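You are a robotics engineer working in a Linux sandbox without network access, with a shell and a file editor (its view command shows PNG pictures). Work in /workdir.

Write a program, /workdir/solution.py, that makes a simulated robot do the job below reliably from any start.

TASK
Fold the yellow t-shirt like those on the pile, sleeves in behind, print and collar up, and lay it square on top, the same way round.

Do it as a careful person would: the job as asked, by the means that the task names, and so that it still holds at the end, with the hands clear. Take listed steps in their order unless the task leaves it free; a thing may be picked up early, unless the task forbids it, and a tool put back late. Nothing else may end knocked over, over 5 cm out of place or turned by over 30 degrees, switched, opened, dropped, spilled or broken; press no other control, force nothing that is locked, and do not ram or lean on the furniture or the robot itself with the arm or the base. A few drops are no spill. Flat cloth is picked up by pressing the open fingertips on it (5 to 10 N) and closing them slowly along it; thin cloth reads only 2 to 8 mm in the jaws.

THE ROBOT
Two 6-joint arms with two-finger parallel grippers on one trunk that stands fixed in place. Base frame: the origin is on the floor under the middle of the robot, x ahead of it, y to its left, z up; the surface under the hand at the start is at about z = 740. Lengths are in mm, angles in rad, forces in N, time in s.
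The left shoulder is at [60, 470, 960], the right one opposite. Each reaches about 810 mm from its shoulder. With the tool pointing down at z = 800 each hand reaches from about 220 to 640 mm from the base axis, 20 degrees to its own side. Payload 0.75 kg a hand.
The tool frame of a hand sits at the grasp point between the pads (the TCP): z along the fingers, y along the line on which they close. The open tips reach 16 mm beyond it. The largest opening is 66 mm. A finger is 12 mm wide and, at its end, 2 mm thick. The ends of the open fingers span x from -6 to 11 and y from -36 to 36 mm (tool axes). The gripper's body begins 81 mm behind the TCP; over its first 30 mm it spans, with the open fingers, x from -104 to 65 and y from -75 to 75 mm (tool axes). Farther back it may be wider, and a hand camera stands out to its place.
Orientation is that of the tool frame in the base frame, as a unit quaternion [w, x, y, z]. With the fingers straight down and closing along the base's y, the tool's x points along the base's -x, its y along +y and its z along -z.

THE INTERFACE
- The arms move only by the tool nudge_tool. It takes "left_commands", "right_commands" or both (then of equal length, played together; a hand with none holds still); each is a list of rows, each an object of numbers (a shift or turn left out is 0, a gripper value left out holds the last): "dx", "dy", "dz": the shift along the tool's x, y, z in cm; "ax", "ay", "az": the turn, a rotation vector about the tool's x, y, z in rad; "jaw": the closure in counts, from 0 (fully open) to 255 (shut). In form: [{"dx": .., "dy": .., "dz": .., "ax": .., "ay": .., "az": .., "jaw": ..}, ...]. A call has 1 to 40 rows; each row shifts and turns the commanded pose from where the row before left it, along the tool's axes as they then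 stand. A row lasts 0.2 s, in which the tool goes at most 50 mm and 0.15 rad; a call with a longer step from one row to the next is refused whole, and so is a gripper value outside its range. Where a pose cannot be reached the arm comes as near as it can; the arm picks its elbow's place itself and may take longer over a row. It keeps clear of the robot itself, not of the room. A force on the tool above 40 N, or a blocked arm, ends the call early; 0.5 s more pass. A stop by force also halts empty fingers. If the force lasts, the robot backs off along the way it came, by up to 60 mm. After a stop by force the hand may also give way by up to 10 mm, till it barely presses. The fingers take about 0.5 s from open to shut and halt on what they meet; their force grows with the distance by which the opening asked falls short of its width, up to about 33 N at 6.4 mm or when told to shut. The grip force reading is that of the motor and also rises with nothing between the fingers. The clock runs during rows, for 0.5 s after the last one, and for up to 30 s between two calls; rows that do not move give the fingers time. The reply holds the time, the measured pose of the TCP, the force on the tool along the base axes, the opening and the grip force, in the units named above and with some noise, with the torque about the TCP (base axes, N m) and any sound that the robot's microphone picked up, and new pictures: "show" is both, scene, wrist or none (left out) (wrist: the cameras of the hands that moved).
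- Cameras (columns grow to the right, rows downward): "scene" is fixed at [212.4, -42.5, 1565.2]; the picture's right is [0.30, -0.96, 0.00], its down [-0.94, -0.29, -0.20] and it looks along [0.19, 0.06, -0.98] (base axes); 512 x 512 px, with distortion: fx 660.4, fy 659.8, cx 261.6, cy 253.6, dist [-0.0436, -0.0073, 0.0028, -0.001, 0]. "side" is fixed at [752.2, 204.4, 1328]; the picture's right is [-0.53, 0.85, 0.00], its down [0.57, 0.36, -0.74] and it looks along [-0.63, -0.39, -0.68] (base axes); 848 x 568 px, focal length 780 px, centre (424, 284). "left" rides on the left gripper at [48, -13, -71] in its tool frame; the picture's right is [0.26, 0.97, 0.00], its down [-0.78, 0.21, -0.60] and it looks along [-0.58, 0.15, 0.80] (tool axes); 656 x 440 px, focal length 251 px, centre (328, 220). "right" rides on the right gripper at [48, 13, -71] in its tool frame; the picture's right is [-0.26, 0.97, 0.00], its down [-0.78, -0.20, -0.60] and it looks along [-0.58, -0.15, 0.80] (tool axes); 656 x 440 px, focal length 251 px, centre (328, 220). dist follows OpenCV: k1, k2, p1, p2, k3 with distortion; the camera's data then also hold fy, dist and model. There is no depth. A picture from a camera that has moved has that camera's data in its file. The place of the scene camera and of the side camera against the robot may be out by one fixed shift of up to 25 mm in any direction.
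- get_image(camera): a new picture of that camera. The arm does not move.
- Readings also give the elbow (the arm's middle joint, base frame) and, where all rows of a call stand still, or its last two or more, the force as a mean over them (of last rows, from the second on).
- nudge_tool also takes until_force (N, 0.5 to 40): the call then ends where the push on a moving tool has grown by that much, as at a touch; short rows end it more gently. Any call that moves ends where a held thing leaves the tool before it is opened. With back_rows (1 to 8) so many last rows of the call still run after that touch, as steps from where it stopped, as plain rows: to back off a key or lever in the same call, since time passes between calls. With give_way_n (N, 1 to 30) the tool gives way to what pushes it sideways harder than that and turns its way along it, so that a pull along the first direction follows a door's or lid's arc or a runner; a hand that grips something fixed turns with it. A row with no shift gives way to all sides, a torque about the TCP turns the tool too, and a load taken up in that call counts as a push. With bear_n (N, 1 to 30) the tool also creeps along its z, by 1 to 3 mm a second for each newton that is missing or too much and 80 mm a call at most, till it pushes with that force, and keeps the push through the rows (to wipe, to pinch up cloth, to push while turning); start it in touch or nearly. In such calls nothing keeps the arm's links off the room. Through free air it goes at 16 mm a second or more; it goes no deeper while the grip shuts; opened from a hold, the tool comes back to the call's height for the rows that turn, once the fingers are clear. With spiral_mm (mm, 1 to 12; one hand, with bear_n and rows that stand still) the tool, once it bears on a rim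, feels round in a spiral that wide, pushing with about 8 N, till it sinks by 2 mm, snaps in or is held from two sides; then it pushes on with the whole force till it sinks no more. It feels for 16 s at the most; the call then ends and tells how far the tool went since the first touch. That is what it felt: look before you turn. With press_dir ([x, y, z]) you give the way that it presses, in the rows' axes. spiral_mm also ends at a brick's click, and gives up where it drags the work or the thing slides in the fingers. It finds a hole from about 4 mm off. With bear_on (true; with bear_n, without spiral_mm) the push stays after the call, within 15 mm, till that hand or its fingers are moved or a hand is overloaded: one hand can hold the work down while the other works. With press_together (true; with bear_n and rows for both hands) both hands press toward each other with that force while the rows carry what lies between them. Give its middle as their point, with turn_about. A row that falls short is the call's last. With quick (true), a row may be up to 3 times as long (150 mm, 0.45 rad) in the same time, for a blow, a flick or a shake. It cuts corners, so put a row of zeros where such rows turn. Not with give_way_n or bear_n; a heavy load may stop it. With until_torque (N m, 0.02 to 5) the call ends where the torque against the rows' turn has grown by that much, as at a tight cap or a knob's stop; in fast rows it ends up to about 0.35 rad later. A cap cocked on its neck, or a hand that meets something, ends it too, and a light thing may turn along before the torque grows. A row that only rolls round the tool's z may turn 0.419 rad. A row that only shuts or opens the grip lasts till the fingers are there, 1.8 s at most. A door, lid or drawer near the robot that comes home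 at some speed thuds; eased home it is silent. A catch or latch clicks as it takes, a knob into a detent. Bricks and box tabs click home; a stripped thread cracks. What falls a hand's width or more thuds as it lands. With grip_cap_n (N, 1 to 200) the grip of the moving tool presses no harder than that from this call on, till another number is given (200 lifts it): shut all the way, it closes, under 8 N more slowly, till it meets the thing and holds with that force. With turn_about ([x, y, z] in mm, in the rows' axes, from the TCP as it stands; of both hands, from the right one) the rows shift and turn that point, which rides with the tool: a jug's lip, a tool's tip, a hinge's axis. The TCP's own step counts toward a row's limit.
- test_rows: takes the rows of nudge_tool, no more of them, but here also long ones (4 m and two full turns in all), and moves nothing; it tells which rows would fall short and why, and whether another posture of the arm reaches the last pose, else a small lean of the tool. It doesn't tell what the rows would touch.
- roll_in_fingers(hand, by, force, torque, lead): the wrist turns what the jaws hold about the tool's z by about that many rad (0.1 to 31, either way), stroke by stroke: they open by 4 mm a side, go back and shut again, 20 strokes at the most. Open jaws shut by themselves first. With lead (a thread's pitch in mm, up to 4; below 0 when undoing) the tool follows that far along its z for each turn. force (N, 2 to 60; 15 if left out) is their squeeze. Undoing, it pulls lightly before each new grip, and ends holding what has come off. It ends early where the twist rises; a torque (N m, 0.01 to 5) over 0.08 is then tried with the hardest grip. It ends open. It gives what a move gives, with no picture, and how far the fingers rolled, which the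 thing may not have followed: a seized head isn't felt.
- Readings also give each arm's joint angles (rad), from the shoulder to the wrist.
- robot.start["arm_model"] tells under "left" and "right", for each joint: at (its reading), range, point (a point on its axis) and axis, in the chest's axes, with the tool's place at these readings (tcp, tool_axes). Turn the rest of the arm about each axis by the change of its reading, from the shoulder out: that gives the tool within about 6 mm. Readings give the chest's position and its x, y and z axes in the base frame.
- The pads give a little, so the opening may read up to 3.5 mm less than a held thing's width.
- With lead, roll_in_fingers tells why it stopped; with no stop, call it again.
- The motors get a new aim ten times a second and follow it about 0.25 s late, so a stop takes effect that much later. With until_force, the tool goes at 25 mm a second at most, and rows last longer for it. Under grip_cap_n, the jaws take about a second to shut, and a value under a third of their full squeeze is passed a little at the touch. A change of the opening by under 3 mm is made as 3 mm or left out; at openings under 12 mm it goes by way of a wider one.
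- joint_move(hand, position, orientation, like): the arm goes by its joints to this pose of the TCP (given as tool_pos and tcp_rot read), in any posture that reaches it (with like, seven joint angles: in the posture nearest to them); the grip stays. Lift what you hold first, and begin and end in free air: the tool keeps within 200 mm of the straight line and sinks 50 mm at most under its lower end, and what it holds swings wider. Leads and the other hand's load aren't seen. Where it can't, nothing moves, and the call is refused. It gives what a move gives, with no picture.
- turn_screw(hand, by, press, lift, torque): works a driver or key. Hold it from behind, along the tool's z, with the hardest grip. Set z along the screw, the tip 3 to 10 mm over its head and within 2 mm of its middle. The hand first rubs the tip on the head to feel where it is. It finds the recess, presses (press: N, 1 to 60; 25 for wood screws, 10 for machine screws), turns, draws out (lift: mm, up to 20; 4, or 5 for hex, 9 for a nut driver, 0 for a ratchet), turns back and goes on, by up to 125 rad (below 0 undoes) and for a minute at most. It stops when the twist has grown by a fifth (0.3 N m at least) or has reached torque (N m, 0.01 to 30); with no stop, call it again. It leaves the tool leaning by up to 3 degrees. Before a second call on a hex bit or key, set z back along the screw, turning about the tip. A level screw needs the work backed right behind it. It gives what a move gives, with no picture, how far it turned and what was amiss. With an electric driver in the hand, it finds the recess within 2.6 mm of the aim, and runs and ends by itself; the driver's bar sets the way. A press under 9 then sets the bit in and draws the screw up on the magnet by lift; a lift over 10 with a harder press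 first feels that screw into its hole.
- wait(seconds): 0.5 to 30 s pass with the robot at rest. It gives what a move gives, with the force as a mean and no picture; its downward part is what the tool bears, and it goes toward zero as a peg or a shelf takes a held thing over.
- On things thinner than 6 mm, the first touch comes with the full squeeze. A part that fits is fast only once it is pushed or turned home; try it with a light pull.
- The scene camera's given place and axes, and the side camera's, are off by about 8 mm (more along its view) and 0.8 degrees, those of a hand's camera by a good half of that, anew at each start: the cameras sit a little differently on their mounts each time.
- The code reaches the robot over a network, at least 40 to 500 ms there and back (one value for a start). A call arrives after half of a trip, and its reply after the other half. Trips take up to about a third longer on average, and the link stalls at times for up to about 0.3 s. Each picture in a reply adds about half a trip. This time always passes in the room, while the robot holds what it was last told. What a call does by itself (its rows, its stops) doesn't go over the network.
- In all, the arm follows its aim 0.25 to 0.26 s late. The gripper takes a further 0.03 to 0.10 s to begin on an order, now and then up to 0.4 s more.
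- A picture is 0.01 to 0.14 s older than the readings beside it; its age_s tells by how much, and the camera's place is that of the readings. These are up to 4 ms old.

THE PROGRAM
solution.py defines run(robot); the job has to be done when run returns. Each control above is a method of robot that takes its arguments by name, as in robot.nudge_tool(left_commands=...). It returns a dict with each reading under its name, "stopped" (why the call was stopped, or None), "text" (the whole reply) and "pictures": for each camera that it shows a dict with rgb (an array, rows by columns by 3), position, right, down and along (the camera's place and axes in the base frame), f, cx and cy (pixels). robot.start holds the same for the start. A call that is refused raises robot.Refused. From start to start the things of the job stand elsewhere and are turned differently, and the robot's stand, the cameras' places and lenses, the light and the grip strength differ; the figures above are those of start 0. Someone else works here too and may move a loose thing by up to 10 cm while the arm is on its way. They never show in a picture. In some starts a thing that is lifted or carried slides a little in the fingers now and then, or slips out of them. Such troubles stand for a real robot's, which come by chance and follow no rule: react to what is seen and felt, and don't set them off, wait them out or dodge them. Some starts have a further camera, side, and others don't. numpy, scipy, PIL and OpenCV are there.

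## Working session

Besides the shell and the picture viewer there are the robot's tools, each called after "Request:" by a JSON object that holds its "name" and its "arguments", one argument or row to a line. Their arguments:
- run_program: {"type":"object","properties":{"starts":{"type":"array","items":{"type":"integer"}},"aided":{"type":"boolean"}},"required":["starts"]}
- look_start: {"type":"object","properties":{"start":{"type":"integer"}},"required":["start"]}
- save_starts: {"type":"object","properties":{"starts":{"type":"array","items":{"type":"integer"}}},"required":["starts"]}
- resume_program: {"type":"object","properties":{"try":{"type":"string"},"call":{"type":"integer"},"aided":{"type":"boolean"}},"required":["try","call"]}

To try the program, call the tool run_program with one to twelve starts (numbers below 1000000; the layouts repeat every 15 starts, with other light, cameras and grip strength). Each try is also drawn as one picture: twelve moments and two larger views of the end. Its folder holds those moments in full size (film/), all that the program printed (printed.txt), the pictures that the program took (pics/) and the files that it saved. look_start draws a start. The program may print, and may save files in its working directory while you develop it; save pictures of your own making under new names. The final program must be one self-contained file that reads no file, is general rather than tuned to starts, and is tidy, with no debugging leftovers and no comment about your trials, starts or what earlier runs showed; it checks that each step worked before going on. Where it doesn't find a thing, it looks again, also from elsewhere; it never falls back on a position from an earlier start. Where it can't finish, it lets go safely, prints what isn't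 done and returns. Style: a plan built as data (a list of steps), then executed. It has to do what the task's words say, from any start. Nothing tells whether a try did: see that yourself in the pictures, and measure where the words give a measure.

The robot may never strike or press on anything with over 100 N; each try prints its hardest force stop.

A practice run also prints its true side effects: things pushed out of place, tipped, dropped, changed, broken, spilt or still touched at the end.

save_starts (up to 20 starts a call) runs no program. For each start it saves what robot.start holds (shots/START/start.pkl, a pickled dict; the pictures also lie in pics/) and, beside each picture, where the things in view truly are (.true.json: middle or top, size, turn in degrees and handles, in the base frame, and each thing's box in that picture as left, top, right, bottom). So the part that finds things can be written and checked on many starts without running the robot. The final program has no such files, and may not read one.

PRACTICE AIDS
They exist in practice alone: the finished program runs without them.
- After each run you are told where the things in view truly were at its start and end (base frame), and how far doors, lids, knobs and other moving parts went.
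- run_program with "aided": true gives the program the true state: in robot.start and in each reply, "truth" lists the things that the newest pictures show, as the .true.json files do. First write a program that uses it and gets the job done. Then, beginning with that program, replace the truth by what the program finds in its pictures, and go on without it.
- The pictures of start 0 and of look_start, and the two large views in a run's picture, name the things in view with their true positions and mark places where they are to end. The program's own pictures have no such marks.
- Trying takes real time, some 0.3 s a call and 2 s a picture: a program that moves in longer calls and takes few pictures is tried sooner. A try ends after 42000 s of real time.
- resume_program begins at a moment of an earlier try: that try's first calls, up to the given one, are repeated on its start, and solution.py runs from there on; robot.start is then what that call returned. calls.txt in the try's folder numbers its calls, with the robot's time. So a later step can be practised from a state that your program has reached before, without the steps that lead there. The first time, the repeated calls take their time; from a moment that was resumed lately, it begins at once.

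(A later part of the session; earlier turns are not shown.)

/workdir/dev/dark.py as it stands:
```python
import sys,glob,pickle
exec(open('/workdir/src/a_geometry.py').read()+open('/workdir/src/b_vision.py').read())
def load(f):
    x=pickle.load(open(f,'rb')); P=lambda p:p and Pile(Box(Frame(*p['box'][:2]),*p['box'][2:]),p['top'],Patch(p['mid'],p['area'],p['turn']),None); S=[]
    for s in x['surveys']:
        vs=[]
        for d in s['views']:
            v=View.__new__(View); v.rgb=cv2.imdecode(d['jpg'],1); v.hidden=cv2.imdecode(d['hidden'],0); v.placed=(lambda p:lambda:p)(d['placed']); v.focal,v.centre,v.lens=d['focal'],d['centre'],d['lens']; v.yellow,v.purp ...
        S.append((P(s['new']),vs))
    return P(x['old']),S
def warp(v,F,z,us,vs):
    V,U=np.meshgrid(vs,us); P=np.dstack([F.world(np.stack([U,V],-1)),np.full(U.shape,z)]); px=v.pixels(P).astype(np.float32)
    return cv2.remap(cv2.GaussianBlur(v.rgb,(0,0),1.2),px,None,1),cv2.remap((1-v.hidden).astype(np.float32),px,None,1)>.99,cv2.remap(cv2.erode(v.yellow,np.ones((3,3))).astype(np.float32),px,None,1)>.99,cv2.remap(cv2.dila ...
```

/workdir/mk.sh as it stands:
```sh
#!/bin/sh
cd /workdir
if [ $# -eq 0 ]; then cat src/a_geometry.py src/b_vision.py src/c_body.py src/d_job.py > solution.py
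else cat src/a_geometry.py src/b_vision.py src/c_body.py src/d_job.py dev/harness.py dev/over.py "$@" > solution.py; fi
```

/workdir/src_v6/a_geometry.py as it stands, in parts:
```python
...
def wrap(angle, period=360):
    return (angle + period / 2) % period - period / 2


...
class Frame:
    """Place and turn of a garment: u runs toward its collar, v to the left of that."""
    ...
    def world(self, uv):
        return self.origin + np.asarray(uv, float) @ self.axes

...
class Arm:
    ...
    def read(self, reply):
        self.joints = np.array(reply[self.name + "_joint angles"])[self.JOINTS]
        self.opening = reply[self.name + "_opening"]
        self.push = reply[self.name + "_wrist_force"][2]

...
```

View /workdir/tmp/m.png

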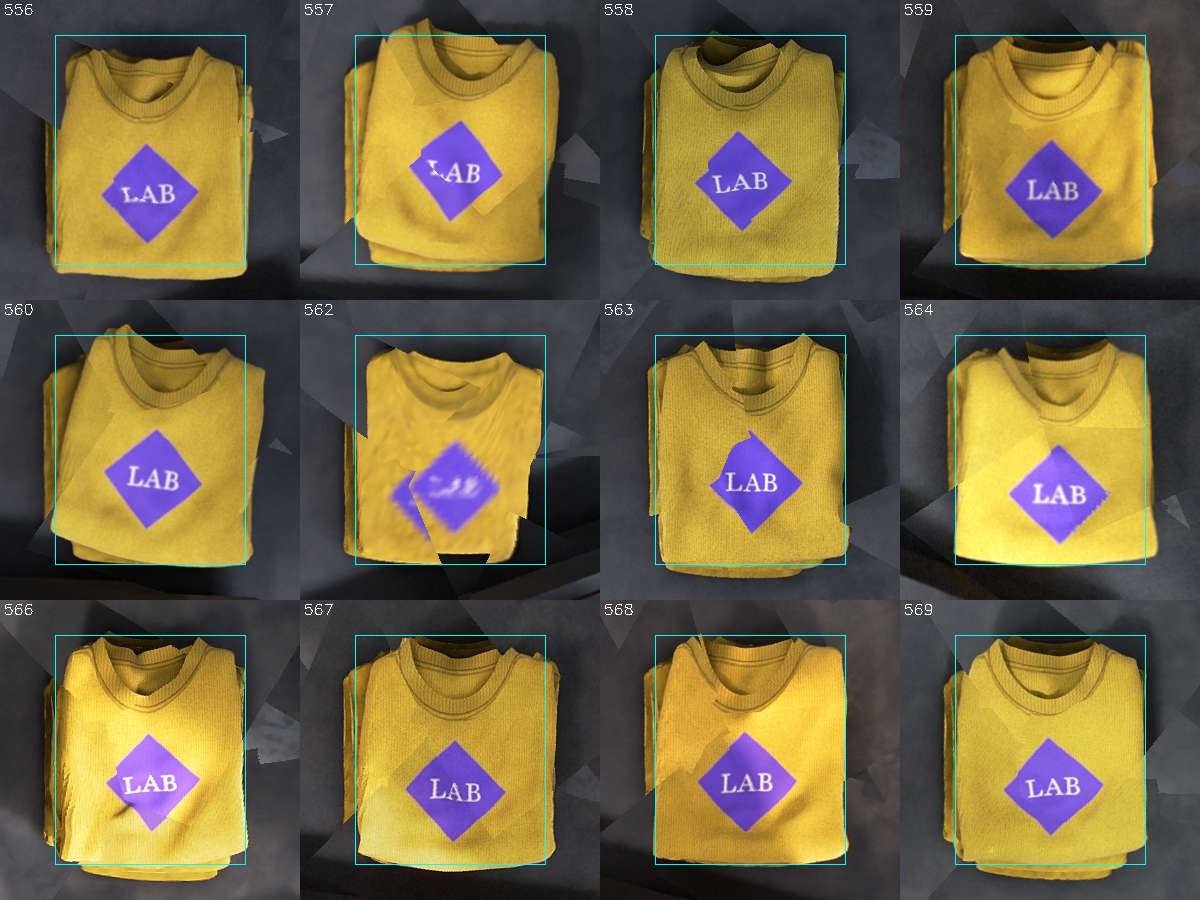

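```bash
cd /workdir && ls -la --time-style=full-iso runs/057_start562 | head; tail -5 runs/057_start562/calls.txt | cut -c1-250; cat runs/057_start562/printed.txt; for d in runs/057_start*; do echo $d $(stat -c %y $d/pics/$(ls $d/pics | head -1) | cut -c12-19) $(stat -c %y $d/pics/$(ls $d/pics | tail -1) | cut -c12-19) $(ls $d/pics/*.png | wc -l); done; cat dev/obl.py; nproc; uptime
```

```text
total 112
drwxr-xr-x   4 agent agent  4096 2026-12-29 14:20:02.266178328 +0000 .
drwxr-xr-x 348 agent agent 12288 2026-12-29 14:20:05.458517371 +0000 ..
drwxr-xr-x   2 agent agent 20480 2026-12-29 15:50:28.694437745 +0000 .link
drwxr-xr-x   2 agent agent 12288 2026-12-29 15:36:24.410274190 +0000 pics
-rw-r--r--   1 agent agent     0 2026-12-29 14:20:02.208388818 +0000 printed.txt
-rw-r--r--   1 agent agent 64074 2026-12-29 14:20:01.615128844 +0000 solution.py
runs/057_start556 00:00:00 00:00:00 131
runs/057_start557 00:00:00 00:00:00 131
runs/057_start558 00:00:00 00:00:00 131
runs/057_start559 00:00:00 00:00:00 131
runs/057_start560 00:00:00 00:00:00 131
runs/057_start562 00:00:00 00:00:00 116
runs/057_start563 00:00:00 00:00:00 144
runs/057_start564 00:00:00 00:00:00 131
runs/057_start566 00:00:00 00:00:00 131
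runs/057_start567 00:00:00 00:00:00 131
runs/057_start568 00:00:00 00:00:00 131
runs/057_start569 00:00:00 00:00:00 144
"""obl.py run [idx,idx]: crops of the last survey's raw pictures"""
import sys,glob,cv2,numpy as np
run=sys.argv[1]; idx=[int(i) for i in (sys.argv[2] if len(sys.argv)>2 else '-3,-2,-1').split(',')]
ims=[]
for d in sorted(glob.glob(f'/workdir/runs/{run}_start*')):
    fs=sorted(glob.glob(d+'/pics/*_right.png'))
    for i in idx:
        im=cv2.imread(fs[i]); b,g,r=cv2.split(im.astype(int)); m=((r-b>.35*r)&(r>60)&(g>.58*r)).astype(np.uint8)
        n,lab,st,_=cv2.connectedComponentsWithStats(m); k=1+st[1:,4].argmax(); x,y,w,h=st[k,:4]; s=max(w,h)//2+12
        p=np.pad(im,((200,200),(200,200),(0,0))); c=p[200+y+h//2-s:200+y+h//2+s,200+x+w//2-s:200+x+w//2+s]
        c=cv2.resize(c,(200,200),interpolation=cv2.INTER_AREA); cv2.putText(c,d[-3:],(3,13),0,.45,(255,255,255),1); ims.append(c)
n=9 if len(idx)==3 else 8
while len(ims)%n: ims.append(ims[0]*0)
cv2.imwrite('/workdir/tmp/m.png',np.vstack([np.hstack(ims[k:k+n]) for k in range(0,len(ims),n)]))
2
 16:43:23 up  2:40,  0 users,  load average: 0.85, 0.25, 0.08tail: cannot open 'runs/057_start562/calls.txt' for reading: No such file or directory
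```

```bash
cd /workdir && python3 dev/obl.py 057 -3,-2,-1
```

```text
(no output)
```

View /workdir/tmp/m.png

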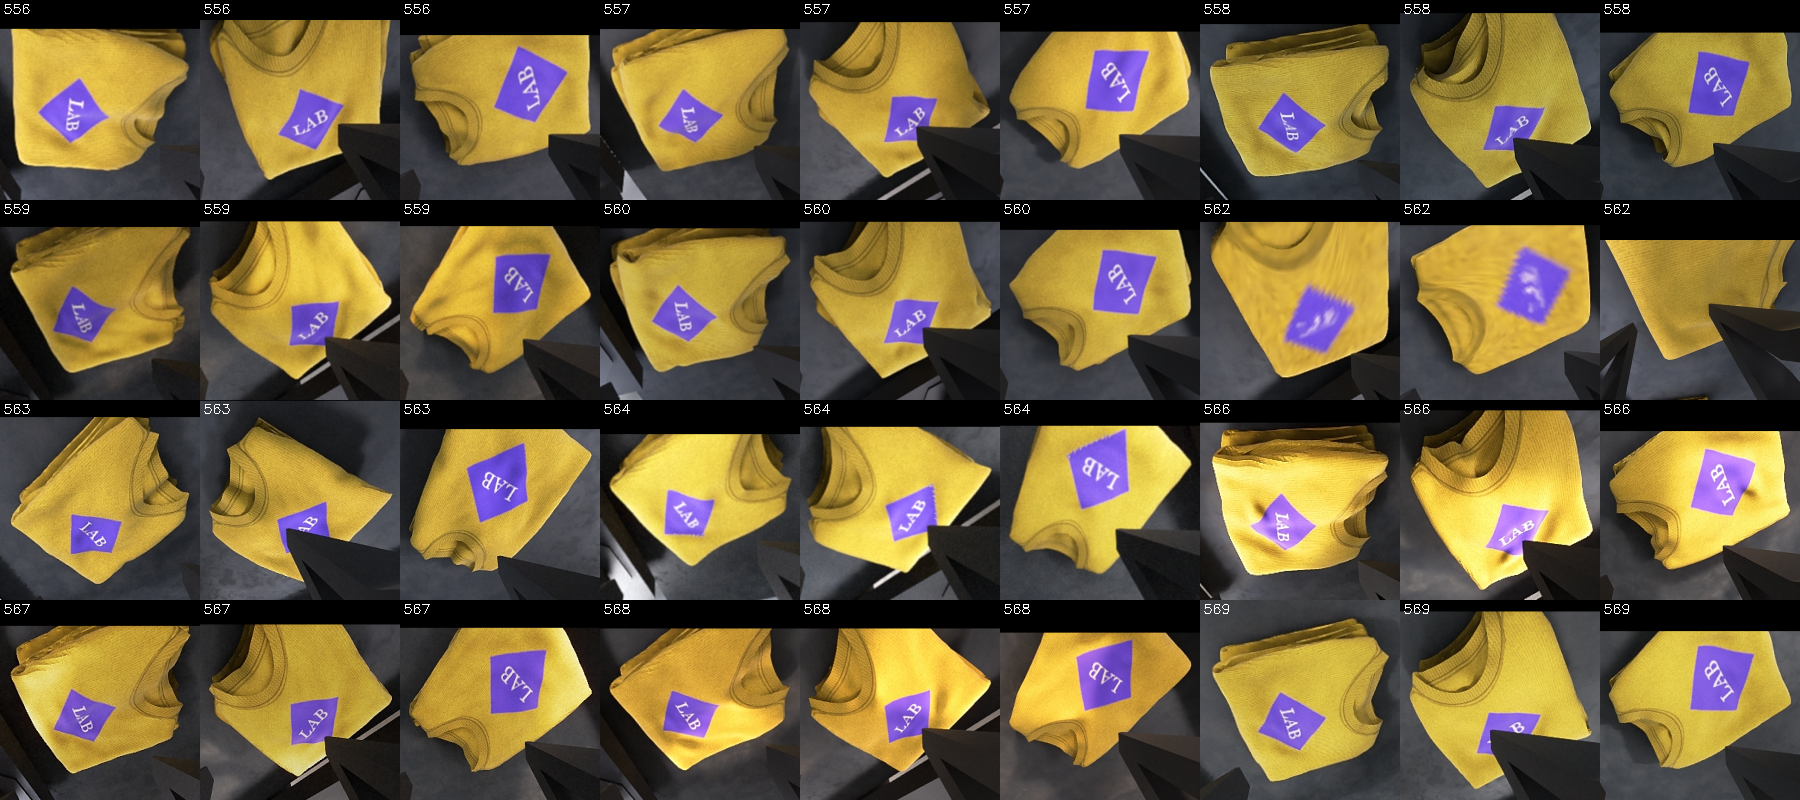

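```bash
cd /workdir && mv runs/057_start562 tmp/cut_562 && OMP_NUM_THREADS=1 python3 dev/warp.py 057 && cat > tmp/t3.py <<'EOF'
exec(open('/workdir/dev/dark.py').read())
T={}
for f in sorted(glob.glob('tmp/w/*.pkl')):
    x=pickle.load(open(f,'rb')); o=x['old']; F=Frame(*o['box'][:2]); n=int(f[-7:-4]); S=[s['new'] for s in x['surveys']]
    def m(s): return np.r_[F.axes@(s['mid']-o['mid']),wrap(s['turn']-o['turn'],90),wrap(s['box'][1]-o['box'][1]),s['area']/o['area']]
    T.setdefault(n%15,[]).append((f[6:-4],F.world((111,0)),F.yaw,m(S[0]),m(S[min(1,len(S)-1)])))
np.set_printoptions(precision=1,suppress=True,linewidth=200)
for k in sorted(T):
    r=T[k]; print('layout',k,r[0][1].round(),round(r[0][2]),'dist',round(np.linalg.norm(r[0][1]-(60,-470))))
    for q in r: print('   ',q[0],q[3],q[4])
A=np.array([q[4] for r in T.values() for q in r if q[4][4]>.88 and q[0][:3]!='053']); print(len(A),A.mean(0),A.std(0))
EOF
python3 tmp/t3.py
```

```text
057_556:2 057_557:2 057_558:2 057_559:2 057_560:2 057_563:2 057_564:2 057_566:2 057_567:2 057_568:2 057_569:2
layout 0 [ 388. -441.] 11 dist 329
    041_450 [ 18.4   6.   13.2 -84.4   0.9] [ 10.5   7.2  11.2 -83.2   1. ]
    042_465 [14.1 -2.2  3.2  1.1  0.9] [ 4.4 -3.9  2.1  1.4  0.9]
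    043_480 [26.2 -3.4 -2.2  0.4  1. ] [18.8 -4.9 -0.1  2.1  1. ]
    045_525 [10.   4.3  6.9  3.   0.9] [4.6 1.9 5.9 4.9 1. ]
    048_540 [18.7 -4.3 -1.3 -3.6  1. ] [11.2 -7.1  0.3 -0.3  1. ]
    053_540 [11.1 -9.7 -3.2 -1.2  1. ] [ 5.8 -5.4 -2.4 -0.7  1. ]
layout 1 [ 380. -449.] -22 dist 321
    041_451 [11.2 -5.8  3.   2.9  0.9] [-0.5 -4.5  1.7  2.8  1. ]
    042_466 [17.8 -3.1  4.   0.9  0.9] [11.7 -2.5  5.5  2.3  1. ]
    043_481 [ 6.4 -0.7  0.2 -2.7  1. ] [ 3.  -0.7  0.2 -1.2  1. ]
    045_526 [  26.7   10.4   11.9 -177.5    0.8] [ 9.1 16.8  7.7  0.2  0.9]
    048_541 [ 39.5  -7.5  -6.7 175.    0.5] [28.7 -7.8 -5.1 -5.2  0.9]
    053_541 [22.9  3.1 -2.  -5.6  1. ] [ 21.1 -39.3  -7.4  -3.3   0.9]
    057_556 [10.3  0.4  2.7 -6.   0.9] [-3.  -0.9  1.3 -4.1  1. ]
layout 2 [ 365. -489.] 3 dist 305
    042_467 [13.7 -2.   3.9  4.3  1. ] [ 5.5 -1.4  4.4  4.5  1. ]
    043_482 [32.1  3.7  8.9  6.8  1. ] [24.7  4.6  8.4  2.6  1. ]
    045_527 [19.5 -4.1 -1.7 -2.8  0.9] [14.9 -4.8 -1.3 -2.9  1. ]
    048_542 [14.   1.5  2.8 -1.1  1. ] [5.4 2.  3.3 0.9 1. ]
    057_557 [ 32.4   3.4 -14.7 -12.4   0.6] [20.5 -8.3 -6.  -6.4  1. ]
layout 3 [ 416. -335.] -8 dist 381
    041_453 [13.1  0.7  1.9 -3.1  1. ] [ 8.  -2.  -1.1 -2.8  1. ]
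    042_468 [ 13.    6.2 -12.2  -9.1   0.5] [ 12.6 -11.8  -1.3  -1.1   1. ]
    043_483 [12.4 -3.2  2.2 -1.7  1. ] [ 7.5 -6.8  1.8 -1.1  1. ]
    044_513 [  9.7 -10.5  -0.1   0.2   1. ] [  3.3 -10.9  -0.1   0.9   1. ]
    045_528 [ 9.4 -3.8 -4.6 -6.7  0.9] [-4.1 -5.4 -4.  -3.9  1. ]
    057_558 [15.4  6.6  4.2 -0.6  1. ] [10.   4.9  3.2  0.   1. ]
layout 4 [ 353. -303.] 4 dist 337
    041_454 [ 20.5 -12.9  -1.1  -0.7   0.9] [ 14.2 -13.4  -1.   -1.3   1. ]
    042_469 [18.6 -3.   4.5  1.1  1. ] [14.2 -2.8  3.8  1.2  1.1]
    043_484 [10.9 -9.3 -0.4 -2.2  1. ] [ 4.8 -8.9  1.9 -1.1  1. ]
    045_529 [ 5.9 -5.5 -1.5 -2.8  1. ] [-0.1 -7.1 -2.7 -2.4  1. ]
    048_544 [19.7 -2.9  1.7  0.1  1. ] [13.9 -3.9  1.9 -0.   1. ]
    053_544 [16.6 -4.   5.4  3.6  1. ] [11.1 -0.6  6.4  5.   1. ]
    057_559 [10.  -2.9  2.2  0.1  0.9] [-0.2 -5.   0.9  1.3  1. ]
layout 5 [ 322. -476.] 2 dist 262
    041_455 [ 27.1  16.9   0.1 -12.8   0.6] [18.   2.6  5.1 -2.4  1. ]
    042_470 [ 29.4  12.1   4.5 -13.3   0.8] [25.1  2.3  0.3  3.3  1. ]
    043_485 [25.  -2.9 -0.8 -4.1  1. ] [21.6 -4.9 -0.4 -1.2  1. ]
    044_515 [17.5 -2.7 -6.2 -8.9  0.9] [10.7 -3.2 -6.  -6.4  0.9]
    045_530 [21.1 -3.1 -7.6 -3.5  0.7] [ 9.4 -1.  -5.1 -3.2  1. ]
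    048_545 [17.1  3.   0.4 -0.8  0.9] [ 6.3  4.5  0.1 -0.3  1. ]
    053_530 [18.8  4.7  3.6 -0.8  0.9] [ 9.5  3.5  0.4 -0.1  1. ]
    057_560 [ 24.8   7.8 -28.  -14.9   0.6] [13.4 -5.3 -7.9 -6.7  1. ]
layout 6 [ 433. -527.] -25 dist 378
    041_456 [22.1 -4.1  1.4 -4.7  0.9] [15.8 -6.6  0.6 -3.1  1. ]
    042_471 [14.4  2.7  2.4 -2.4  1. ] [ 8.   3.9  1.6 -1.   0.9]
    043_486 [ 8.7 -6.8  0.2 -2.4  0.9] [-2.5 -5.6  0.1  0.1  1. ]
    044_516 [18.3 -7.1 -5.8 -7.1  0.9] [14.8 -8.3 -5.  -4.7  0.9]
    045_531 [ 22.8 -10.3  -4.6  -8.5   1.1] [ 17.9 -11.7  -4.9  -5.4   1.1]
layout 7 [ 336. -369.] -20 dist 294
    041_457 [23.8  4.5  5.8  2.   0.9] [16.9  4.6  6.1  4.3  1. ]
    043_487 [14.4 -4.2 -0.7 -3.8  1. ] [11.2 -5.1 -0.8 -0.9  1. ]
    048_547 [ 4.8 -3.5 -3.9 -6.8  1. ] [-2.7 -4.6 -4.  -5.7  1. ]
    053_547 [10.9  5.6 -0.5 -3.4  1. ] [ 1.   7.3 -0.5 -1.6  1. ]
layout 8 [ 463. -327.] 21 dist 427
    041_458 [11.9  6.8  3.8 -6.3  1. ] [ 6.2  7.9  5.  -0.1  1. ]
    042_473 [19.3 -1.2  1.   3.6  1. ] [15.3 -2.5  1.3  2.6  1. ]
    043_488 [13.2 -2.8 -0.5 -1.5  0.9] [ 5.3 -2.3 -0.8 -1.1  1. ]
    044_518 [ 18.1  -7.7 -12.5  -3.9   1. ] [ 11.8 -10.9  -8.5  -3.3   1. ]
    045_533 [12.1  2.9 -3.2 -2.7  0.9] [ 8.7  3.1 -1.1 -2.3  0.9]
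    048_548 [20.   0.4 -1.3 -2.4  0.9] [13.2 -0.8 -2.2 -1.5  1. ]
    053_548 [16.2 16.6  8.8  2.7  0.6] [  3.5 -19.2  10.7   3.2   0.8]
    057_563 [11.1 -2.5 -2.4 -0.2  1. ] [ 6.8 -4.2  0.  -0.6  1. ]
layout 9 [ 345. -398.] 22 dist 294
    041_459 [24.  -3.4  2.1  1.6  1. ] [15.  -7.8  1.9  1.5  1. ]
    042_474 [21.3 -3.5 -1.4 -0.8  0.9] [17.  -4.9 -2.  -0.2  1. ]
    043_489 [19.3 -1.8  1.9 -1.6  1. ] [12.5 -4.6  1.7  0.4  1. ]
    044_519 [17.5 -1.7 -9.3 -8.3  0.2] [19.   3.8  3.1  7.5  0.7]
    045_534 [23.8  1.9 -3.2 -4.2  0.9] [18.7 -0.4 -3.2 -2.9  1. ]
    048_549 [ 8.3  2.4 -6.8 -5.9  0.7] [ 5.6 -0.1 -4.7 -5.3  0.6]
    053_549 [15.5 -0.5  3.   2.4  0.9] [ 3.2 32.9 10.4  2.3  0.9]
    057_564 [18.9  5.   9.1 -7.6  0.7] [ -3.7 -11.3  -0.8  -0.    1. ]
layout 10 [ 392. -294.] -3 dist 376
    042_475 [23.4 -0.4  5.5  2.2  1. ] [13.2 -2.6  6.5  3.7  1. ]
    043_490 [15.5 -8.3  1.2 -3.7  1. ] [ 10.6 -10.1   1.4  -0.7   1. ]
    044_520 [18.2 -7.3 -3.2 -4.7  1. ] [ 12.3 -11.   -1.4  -3.8   1. ]
    045_535 [27.8 -7.4 -4.2 -6.4  0.9] [ 14.9 -11.9  -3.8  -2.6   1. ]
    048_550 [18.8 -0.9 -0.5 -8.7  1. ] [12.7 -1.8 -2.2 -5.5  1. ]
    053_535 [18.5 -8.2  2.1  1.6  1. ] [15.8  2.7  8.8  1.6  1. ]
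layout 11 [ 430. -393.] -13 dist 378
    042_476 [17.1  5.1  4.1 -0.6  0.9] [11.9  2.4  2.9 -0.4  1. ]
    043_491 [13.4 -1.8  1.2 -5.7  0.9] [10.6 -3.3 -0.3 -4.2  0.9]
    048_551 [ 11.6  -9.   -9.9 -11.3   0.9] [ 9.2 -9.5 -9.9 -9.8  0.9]
    053_551 [23.7  8.2  7.3  0.4  1. ] [19.8  8.3  6.5  0.6  1. ]
    057_566 [14.2 -0.6  0.9 -3.6  1. ] [ 8.5 -4.   3.9  0.9  1. ]
layout 12 [ 354. -347.] 8 dist 319
    041_462 [19.6  1.1  9.7  3.5  0.9] [13.  -2.4  8.3  5.8  1. ]
    044_492 [  37.3   -0.8    7.8 -179.5    1. ] [26.7 -5.3  5.6  1.2  1. ]
    044_507 [ 7.4  2.4  4.7 -0.3  1. ] [-0.3  2.6  3.7  1.7  1. ]
    045_537 [ 20.3 -14.4  -9.3  -2.1   0.9] [ 17.6 -14.2  -6.7  -1.    0.9]
    048_552 [21.  -5.9  1.4 -1.4  0.9] [14.3 -6.8  2.1  0.3  1. ]
    053_492 [15.  -2.5  5.5  1.4  1. ] [10.2  2.   5.5  4.1  1. ]
    053_537 [18.6  2.   3.7 -0.2  0.9] [13.1  0.6  3.4  0.9  1. ]
    057_567 [ 7.3 -2.8  1.3 -4.8  0.9] [-0.5 -7.2 -0.7 -3.5  1. ]
layout 13 [ 355. -330.] 15 dist 327
    041_463 [18.9 -3.6  5.5  0.8  1.1] [13.6 -5.4  5.9  1.1  1.1]
    044_493 [16.4 -4.5  3.9 -0.6  1. ] [ 8.5 -6.1  3.2  0.6  1. ]
    044_508 [19.3 -2.8  0.7  0.8  0.9] [12.8 -4.8  1.  -0.1  1. ]
    048_553 [23.3  1.1  2.6  3.2  1. ] [20.6  0.3  3.4  4.2  1. ]
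    053_553 [18.2 -5.4  2.3  0.7  1. ] [13.1 -4.8  2.7  2.5  1. ]
    057_568 [18.7 -1.2  0.9 -2.8  1. ] [ 8.6  0.7  0.9 -1.3  1. ]
layout 14 [ 459. -300.] -6 dist 434
    041_464 [13.2 -5.  -0.8 -6.1  0.9] [ 4.6 -9.6 -1.3 -3.3  0.9]
    042_479 [15.2 -7.   1.9  1.5  1. ] [12.2 -7.3  3.2  3.1  1. ]
    044_494 [ 12.8  -6.2  -6.4 -10.5   1. ] [ 8.8 -8.2 -8.4 -7.5  1. ]
    044_509 [ 10.2 -13.6  -6.9  -4.9   1. ] [  8.5 -14.9  -3.6  -3.    0.9]
    045_539 [21.9 -5.4  1.3  1.9  1. ] [15.4 -8.1  3.5  4.8  1. ]
    057_569 [14.1 -0.3  3.8 -0.7  0.9] [ 4.7 -4.3  1.8  1.4  1. ]
80 [10.4 -3.9  0.5 -1.8  1. ] [6.7 5.5 4.1 9.7 0. ]
```

```bash
cd /workdir && ls runs/057_start560/ runs/057_start560/film | head -40; ls runs/057_start560/pics/*.png | tail -32 | xargs -n1 basename | tr '\n' ' '; echo; tail -95 runs/057_start560/calls.txt | cut -c1-200 | head -50; cat dev/stages.py
```

```text
runs/057_start560/:
calls.txt
film
film.png
pics
printed.txt
solution.py

runs/057_start560/film:
00_0s.png
01_30s.png
02_57s.png
03_91s.png
04_132s.png
05_171s.png
06_212s.png
07_258s.png
08_323s.png
09_446s.png
10_502s.png
11_561s.png
237_left.png 238_right.png 239_scene.png 240_side.png 242_left.png 243_right.png 245_left.png 246_right.png 249_right.png 252_right.png 254_right.png 256_right.png 258_right.png 261_right.png 263_right.png 266_right.png 267_scene.png 285_right.png 298_right.png 300_right.png 302_right.png 304_right.png 306_right.png 309_right.png 311_right.png 349_right.png 352_right.png 354_right.png 356_right.png 358_right.png 360_right.png 362_right.png 
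238 373.6 s get_image
239 375.5 s nudge_tool
240 377.1 s nudge_tool
241 378.7 s nudge_tool
242 380.3 s nudge_tool
243 381.4 s nudge_tool
244 382.8 s nudge_tool
245 384.2 s nudge_tool
246 387.2 s nudge_tool
247 389.0 s nudge_tool
248 390.6 s nudge_tool
249 392.6 s nudge_tool
250 394.7 s nudge_tool
251 396.9 s nudge_tool
252 401.5 s nudge_tool
253 404.1 s nudge_tool
254 405.1 s nudge_tool
255 405.4 s get_image
256 406.9 s nudge_tool
257 407.9 s nudge_tool
258 409.6 s nudge_tool
259 411.2 s nudge_tool
260 412.8 s nudge_tool
261 414.5 s nudge_tool
262 416.1 s nudge_tool
263 417.1 s nudge_tool
264 418.7 s nudge_tool
265 420.3 s nudge_tool
266 424.2 s nudge_tool
267 424.6 s get_image
268 426.8 s nudge_tool
269 427.0 s get_image
270 429.2 s nudge_tool
271 429.5 s get_image
272 434.5 s nudge_tool
273 434.8 s get_image
274 436.9 s nudge_tool
275 437.2 s get_image
276 445.9 s nudge_tool
277 446.2 s get_image
278 450.6 s nudge_tool
279 450.8 s get_image
280 456.6 s nudge_tool
281 457.9 s nudge_tool
282 459.4 s nudge_tool
283 460.4 s nudge_tool
284 462.4 s nudge_tool
285 464.8 s nudge_tool
286 466.0 s nudge_tool
287 467.6 s nudge_tool
"""stages.py run [starts]: packet (side/scene cam), grip view, hanging view, after lay, at end"""
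import sys,glob,cv2,numpy as np
run=sys.argv[1]; S=sys.argv[2:] or [d.split('start')[-1] for d in sorted(glob.glob(f'/workdir/runs/{run}_start*'))]
W=230
def crop(f,near=None):
    im=cv2.imread(f); b,g,r=cv2.split(im.astype(int)); m=((r-b>.35*r)&(r>60)&(g>.58*r)).astype(np.uint8)
    n,lab,st,ce=cv2.connectedComponentsWithStats(m); k=1+st[1:,4].argmax(); x,y,w,h=st[k,:4]; s=max(w,h)//2+12
    p=np.pad(im,((400,400),(400,400),(0,0))); c=p[400+y+h//2-s:400+y+h//2+s,400+x+w//2-s:400+x+w//2+s]
    c=cv2.resize(c,(W,W),interpolation=cv2.INTER_AREA); cv2.putText(c,f.split('start')[1][:3]+' '+f.split('/')[-1][:-4],(3,13),0,.45,(255,255,255),1); return c
rows=[]
for s in S:
    d=f'/workdir/runs/{run}_start{s}'; fs=sorted(glob.glob(d+'/pics/*.png')); n=lambda f:f.split('_')[-1][:-4]
    j=max(i for i,f in enumerate(fs) if n(f)=='scene'); after=fs[j+1:]; k=len(after)%7
    sc=[f for f in fs[:j] if n(f)=='scene']
    rows.append(np.hstack([crop(f) for f in [sc[-2],sc[-1],fs[j-1],after[0],after[k+3],after[k+5],after[-4],after[-2]]]))
cv2.imwrite('/workdir/tmp/m.png',np.vstack(rows))
```

```bash
cd /workdir && python3 dev/stages.py 057 557 560 564 559 567 568
```

```text
(no output)
```

View /workdir/tmp/m.png

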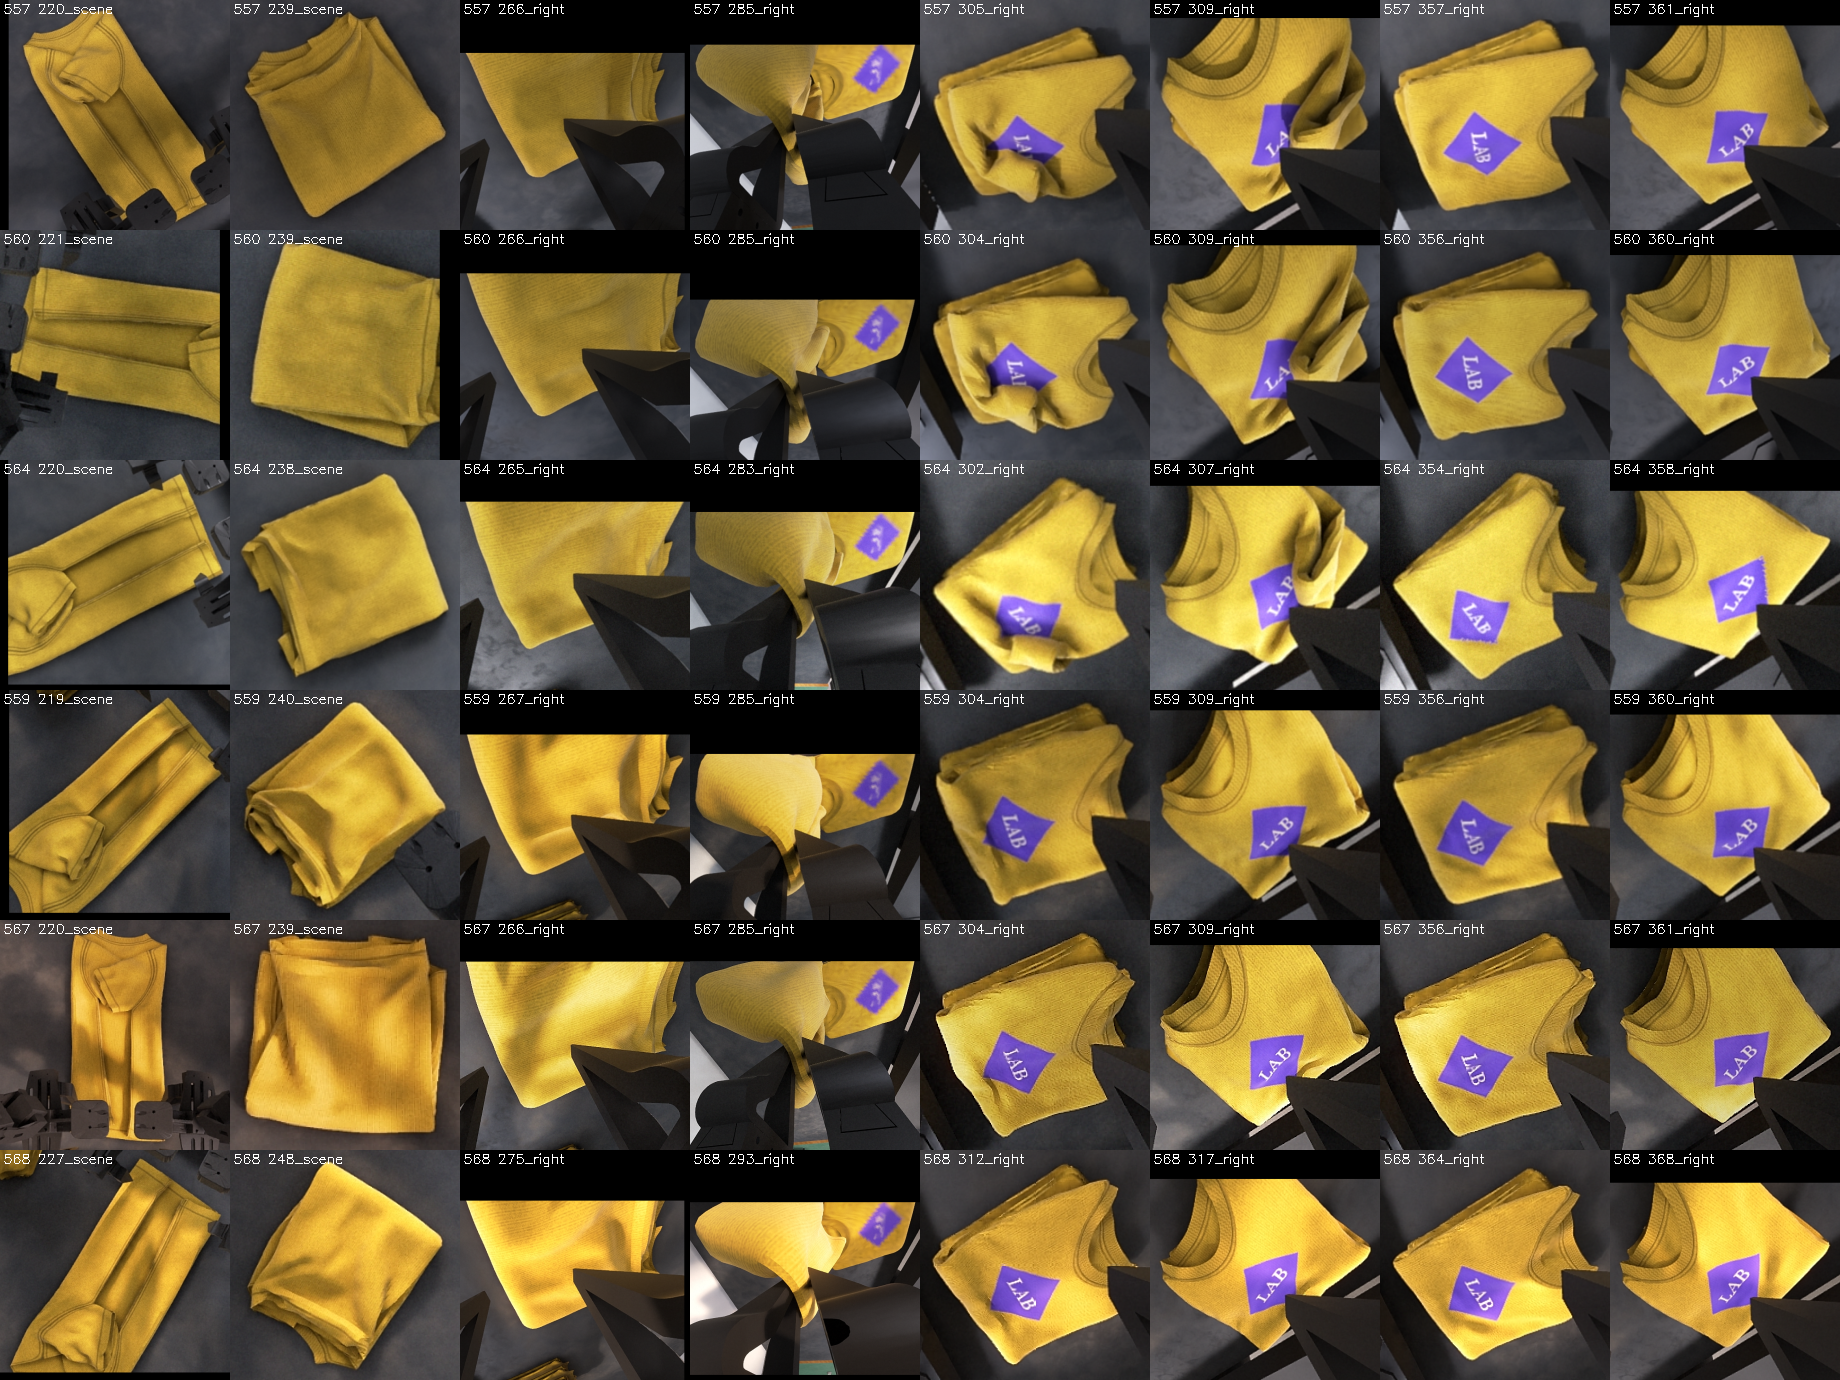

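```bash
cd /workdir && for r in 042_start470 043_start485 042_start469; do echo == $r; awk '/STEP end/{p=1} p{print} /CHECK end/{if(p)exit}' runs/$r/log.txt | cut -c1-260 | grep -v "patch\|  box\|pile_in\|  fit" | tail -32; done
```

```text
== 042_start470
#254 t=327 w=7684 follow>move>g r [307.5  -2.7 981.1 -84.1   0.3  -1.7] e[  0.6   7.6 -14.8] Fz-1.2 o5.1
HANG [307, -3, 981, -84] [[-33, 13, -177], [-18, -37, -140], [-9, 15, -90], [-7, -32, -96], [31, 14, -183], [2, 0, -72]]
#255 t=329 w=7715 follow>move>g r [ 343.4 -136.5 1017.8  -44.2   -0.3   -0.8] e[-0.1  6.7 -9. ] Fz3.5 o4.9
HANG [343, -136, 1018, -44] [[-38, 13, -181], [-20, -39, -146], [-7, 14, -91], [-4, -30, -97], [35, 12, -183], [1, 1, -73]]
#256 t=334 w=7787 follow>move>g r [ 427.4 -472.9 1016.5   23.3   -0.6    0.6] e[-2.7  8.5 -4.6] Fz-4.1 o4.9
HANG [427, -473, 1016, 23] [[-33, 25, -192], [-17, -41, -148], [-3, 10, -91], [-3, -29, -97], [42, 4, -180], [2, 0, -73]]
#257 t=336 w=7826 follow>move>g r [ 483.4 -509.4 1020.5   90.4   -0.4    0.9] e[-1.3  8.8 -6.1] Fz-4.0 o4.8
HANG [483, -509, 1020, 90] [[-39, 25, -193], [-18, -37, -149], [0, 13, -91], [-1, -25, -97], [45, 9, -180], [1, 2, -73]]
#258 t=337 w=7838 follow>move>g r [ 483.4 -509.4 1020.8   90.8   -0.4    0.9] e[ 0.1  9.2 -7.4] Fz-1.0 o4.8
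HANG [483, -509, 1021, 91] [[-41, 27, -194], [-23, -33, -150], [-1, 13, -92], [-4, -24, -98], [42, 9, -182], [0, 2, -74]]
#260 t=338 w=7857 follow>move>g r [ 483.9 -478.7 1011.5   91.    -0.7    0.9] e[ 2.   5.1 -7.9] Fz1.3 o4.8
HANG [484, -479, 1011, 91] [[-43, 43, -194], [-23, -28, -150], [-1, 16, -91], [-4, -20, -98], [46, 19, -179], [-1, 6, -73]]
#261 t=339 w=7870 follow>move>g r [ 482.7 -476.6 1009.8   90.7   -1.     0.9] e[  2.8   3.2 -10.1] Fz1.2 o4.8
HANG [483, -477, 1010, 91] [[-47, 32, -195], [-23, -32, -150], [-3, 14, -92], [-4, -22, -98], [40, 10, -182], [-2, 4, -74]]
#262 t=340 w=7894 follow>move>g r [ 437.5 -473.   944.6   90.7   -0.6    0.8] e[ 2.5  5.1 -6.3] Fz0.2 o4.8
HANG [438, -473, 945, 91] [[4, 25, -147], [-4, -34, -135], [9, 19, -93], [1, -24, -99], [56, 9, -178], [9, 5, -72]]
#263 t=342 w=7918 follow>move>g r [ 361.7 -472.4  893.7   91.    -0.3    0.9] e[ 2.7  8.1 -4.6] Fz-0.7 o4.8
HANG [362, -472, 894, 91] [[81, 22, -98], [69, -39, -85], [63, 22, -63], [58, -37, -68], [126, 9, -126], [43, 4, -50]]
#264 t=343 w=7948 follow>move>g r [ 285.8 -474.8  844.1   90.7    0.2    0.8] e[ 3.4  9.1 -3.9] Fz-1.9 o4.9
HANG [286, -475, 844, 91] [[156, 39, -49], [120, -39, -34], [83, 31, -14], [84, -37, -19], [170, 12, -41], [62, 7, -17]]
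#265 t=345 w=7980 follow>move>g r [ 237.4 -476.3  815.6   90.9    0.8    0.6] e[ 7.1  8.9 -2.3] Fz-0.1 o4.9
HANG [237, -476, 816, 91] [[173, 33, -7], [135, -48, -5], [83, 27, 13], [85, -38, 2], [175, 2, 4], [67, 5, 4]]
#266 t=346 w=8013 follow>move>g r [ 267.1 -476.3  811.1   90.8   -0.3    0.7] e[-3.8  8.4 -4.2] Fz4.3 o4.8
HANG [267, -476, 811, 91] [[150, 38, -7], [117, -51, -4], [72, 25, 19], [71, -43, 11], [157, 12, 1], [53, 4, 8]]
#267 t=347 w=8034 follow>move>g r [ 278.6 -476.2  813.1   90.7   -0.2    0.6] e[-3.2  8.  -4. ] Fz1.4 o4.8
HANG [279, -476, 813, 91] [[146, 38, -9], [113, -52, -6], [71, 24, 17], [70, -43, 9], [152, 8, 1], [51, 3, 6]]
TRUTH F2 calls 267 {'centre': [330.0, -473.0, 819.0], 'top_z': 865.0, 'lies_open': 0.25} [[215.0, 37.0, 804.0], [179.0, -53.0, 807.0], [139.0, 25.0, 830.0], [136.0, -42.0, 822.0], [219.0, 6.0, 814.0]]
#268 t=348 w=8067 g>let_go>g r [ 251.2 -475.3  817.4   91.2    0.2    0.6] e[ 4.4 10.4 -2.8] Fz-2.0 o21.9
#269 t=350 w=8092 let_go>move>g r [ 243.3 -475.7  863.8   91.1   -0.6    0.8] e[-3.5 10.  -6.4] Fz-3.8 o21.9
TRUTH end calls 291 {'centre': [326.0, -473.0, 819.0], 'top_z': 868.0, 'lies_open': 0.27} [[215.0, 38.0, 804.0], [179.0, -53.0, 807.0], [138.0, 25.0, 830.0], [135.0, -41.0, 823.0], [220.0, 7.0, 813.0]]
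PILETRUTH [([323.0, -476.0, 792.0], -89.0), ([336.0, -476.0, 771.0], -88.0), ([328.0, -472.0, 750.0], -90.0)]
CHECK end True (array([477.2,  21.3]), -4.2) [233.9 201.8  -7.1]
== 043_start485
== 042_start469
#257 t=345 w=7936 follow>move>g r [322.8 -21.1 981.9 -80.8   0.1  -1.1] e[  2.3   0.9 -12.3] Fz2.7 o4.9
HANG [323, -21, 982, -81] [[-11, 29, -157], [-6, -46, -135], [6, 13, -106], [-5, -42, -101], [58, 2, -172], [0, -2, -63]]
#258 t=347 w=7976 follow>move>g r [ 366.  -153.2 1009.9  -40.9   -0.2   -0.5] e[ 2.1  0.1 -8.2] Fz2.1 o4.9
HANG [366, -153, 1010, -41] [[-10, 27, -158], [-3, -45, -137], [7, 10, -107], [-2, -40, -103], [59, 2, -173], [1, -3, -65]]
#259 t=350 w=8025 follow>move>g r [ 430.2 -295.9 1007.3   26.    -0.4    0.2] e[ 2.3 -0.3 -6.7] Fz-0.1 o4.9
HANG [430, -296, 1007, 26] [[-17, 21, -159], [-8, -45, -138], [0, 6, -108], [-8, -42, -103], [49, -4, -175], [-5, -7, -65]]
#260 t=352 w=8076 follow>move>g r [ 509.  -331.  1017.3   92.1   -0.6    0.3] e[-1.  -0.8 -5.3] Fz-4.0 o4.9
HANG [509, -331, 1017, 92] [[-9, 25, -161], [-3, -40, -139], [2, 9, -108], [-5, -37, -104], [55, -2, -172], [-5, -4, -66]]
#261 t=353 w=8092 follow>move>g r [ 511.9 -330.1 1017.6   92.3   -0.6    0.3] e[-1.3 -0.4 -3.6] Fz-3.9 o4.9
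HANG [512, -330, 1018, 92] [[-16, 27, -162], [-9, -39, -141], [-2, 10, -110], [-9, -37, -105], [48, 1, -176], [-8, -3, -67]]
#263 t=355 w=8116 follow>move>g r [ 513.3 -300.1 1005.    92.4   -0.9    0.3] e[-0.2 -5.  -4.4] Fz-3.8 o4.9
HANG [513, -300, 1005, 92] [[-16, 27, -161], [-10, -38, -140], [-3, 9, -108], [-10, -37, -104], [48, 0, -175], [-8, -3, -66]]
#264 t=355 w=8129 follow>move>g r [ 513.1 -295.5 1006.5   92.3   -0.6    0.3] e[ 0.6 -5.  -3.8] Fz-4.4 o4.9
HANG [513, -296, 1007, 92] [[-13, 28, -162], [-7, -37, -141], [0, 10, -109], [-8, -35, -105], [53, 0, -174], [-6, -3, -67]]
#265 t=357 w=8160 follow>move>g r [ 471.6 -295.3  931.3   92.3   -0.8    0.1] e[ 3.2 -3.5 -8. ] Fz-0.3 o4.9
HANG [472, -295, 931, 92] [[11, 30, -157], [10, -43, -134], [15, 9, -106], [4, -43, -101], [63, -5, -169], [1, -4, -64]]
#266 t=358 w=8197 follow>move>g r [ 395.9 -298.3  891.    92.1   -0.5    0.1] e[ 4.3 -2.8 -5.9] Fz-0.7 o4.9
HANG [396, -298, 891, 92] [[89, 39, -110], [75, -45, -92], [74, 13, -64], [55, -50, -70], [124, 0, -114], [32, -3, -46]]
#267 t=360 w=8236 follow>move>g r [ 321.4 -299.6  844.1   92.3   -0.1    0.3] e[ 5.1 -1.2 -4.1] Fz-2.4 o4.9
HANG [321, -300, 844, 92] [[127, 43, -35], [108, -49, -27], [88, 16, -12], [76, -49, -22], [154, 2, -37], [47, -2, -17]]
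#268 t=361 w=8283 follow>move>g r [ 268.6 -301.3  817.4   92.1    0.7    0.7] e[ 8.3  0.3 -0.7] Fz1.9 o4.9
HANG [269, -301, 817, 92] [[141, 34, -8], [112, -51, 7], [93, 13, 16], [82, -49, 7], [159, -3, 11], [53, -4, 4]]
#269 t=363 w=8327 follow>move>g r [ 303.1 -301.7  812.2   92.7    0.1    0.2] e[-3.  -0.1 -1.4] Fz5.8 o4.9
HANG [303, -302, 812, 93] [[117, 40, -3], [93, -54, 6], [77, 16, 20], [62, -53, 12], [136, -3, 1], [37, -2, 9]]
#270 t=364 w=8350 follow>move>g r [ 315.4 -301.   812.9   92.7    0.2    0.2] e[-2.1  0.2 -1.5] Fz4.2 o4.9
HANG [315, -301, 813, 93] [[116, 43, -1], [91, -54, 4], [75, 17, 20], [60, -54, 12], [134, -3, -1], [35, -3, 8]]
TRUTH F2 calls 270 {'centre': [350.0, -302.0, 821.0], 'top_z': 857.0, 'lies_open': 0.2} [[191.0, 45.0, 812.0], [164.0, -52.0, 817.0], [149.0, 20.0, 833.0], [133.0, -51.0, 825.0], [208.0, -1.0, 812.0]]
#271 t=365 w=8385 g>let_go>g r [ 288.1 -304.2  814.    92.7    0.3    0.4] e[ 5.6 -0.7 -3.5] Fz-1.2 o21.7
#272 t=366 w=8409 let_go>move>g r [ 282.6 -308.5  860.5   92.8   -0.4   -0.1] e[ 0.1 -5.  -6.9] Fz-3.2 o21.7
TRUTH end calls 294 {'centre': [340.0, -303.0, 819.0], 'top_z': 846.0, 'lies_open': 0.25} [[191.0, 45.0, 813.0], [164.0, -50.0, 817.0], [148.0, 20.0, 833.0], [132.0, -50.0, 824.0], [208.0, -2.0, 812.0]]
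PILETRUTH [([351.0, -304.0, 792.0], -88.0), ([364.0, -303.0, 771.0], -87.0), ([357.0, -300.0, 750.0], -89.0)]
CHECK end True (array([485.8,  12.9]), -1.2) [231.5 182.1  34. ]awk: fatal: cannot open file `runs/043_start485/log.txt' for reading: No such file or directory
```

```bash
cd /workdir && mv tmp/cut_562 runs/057_start562 && ./mk.sh && cmp solution.py runs/057_start556/solution.py && echo same
```

```text
same
```

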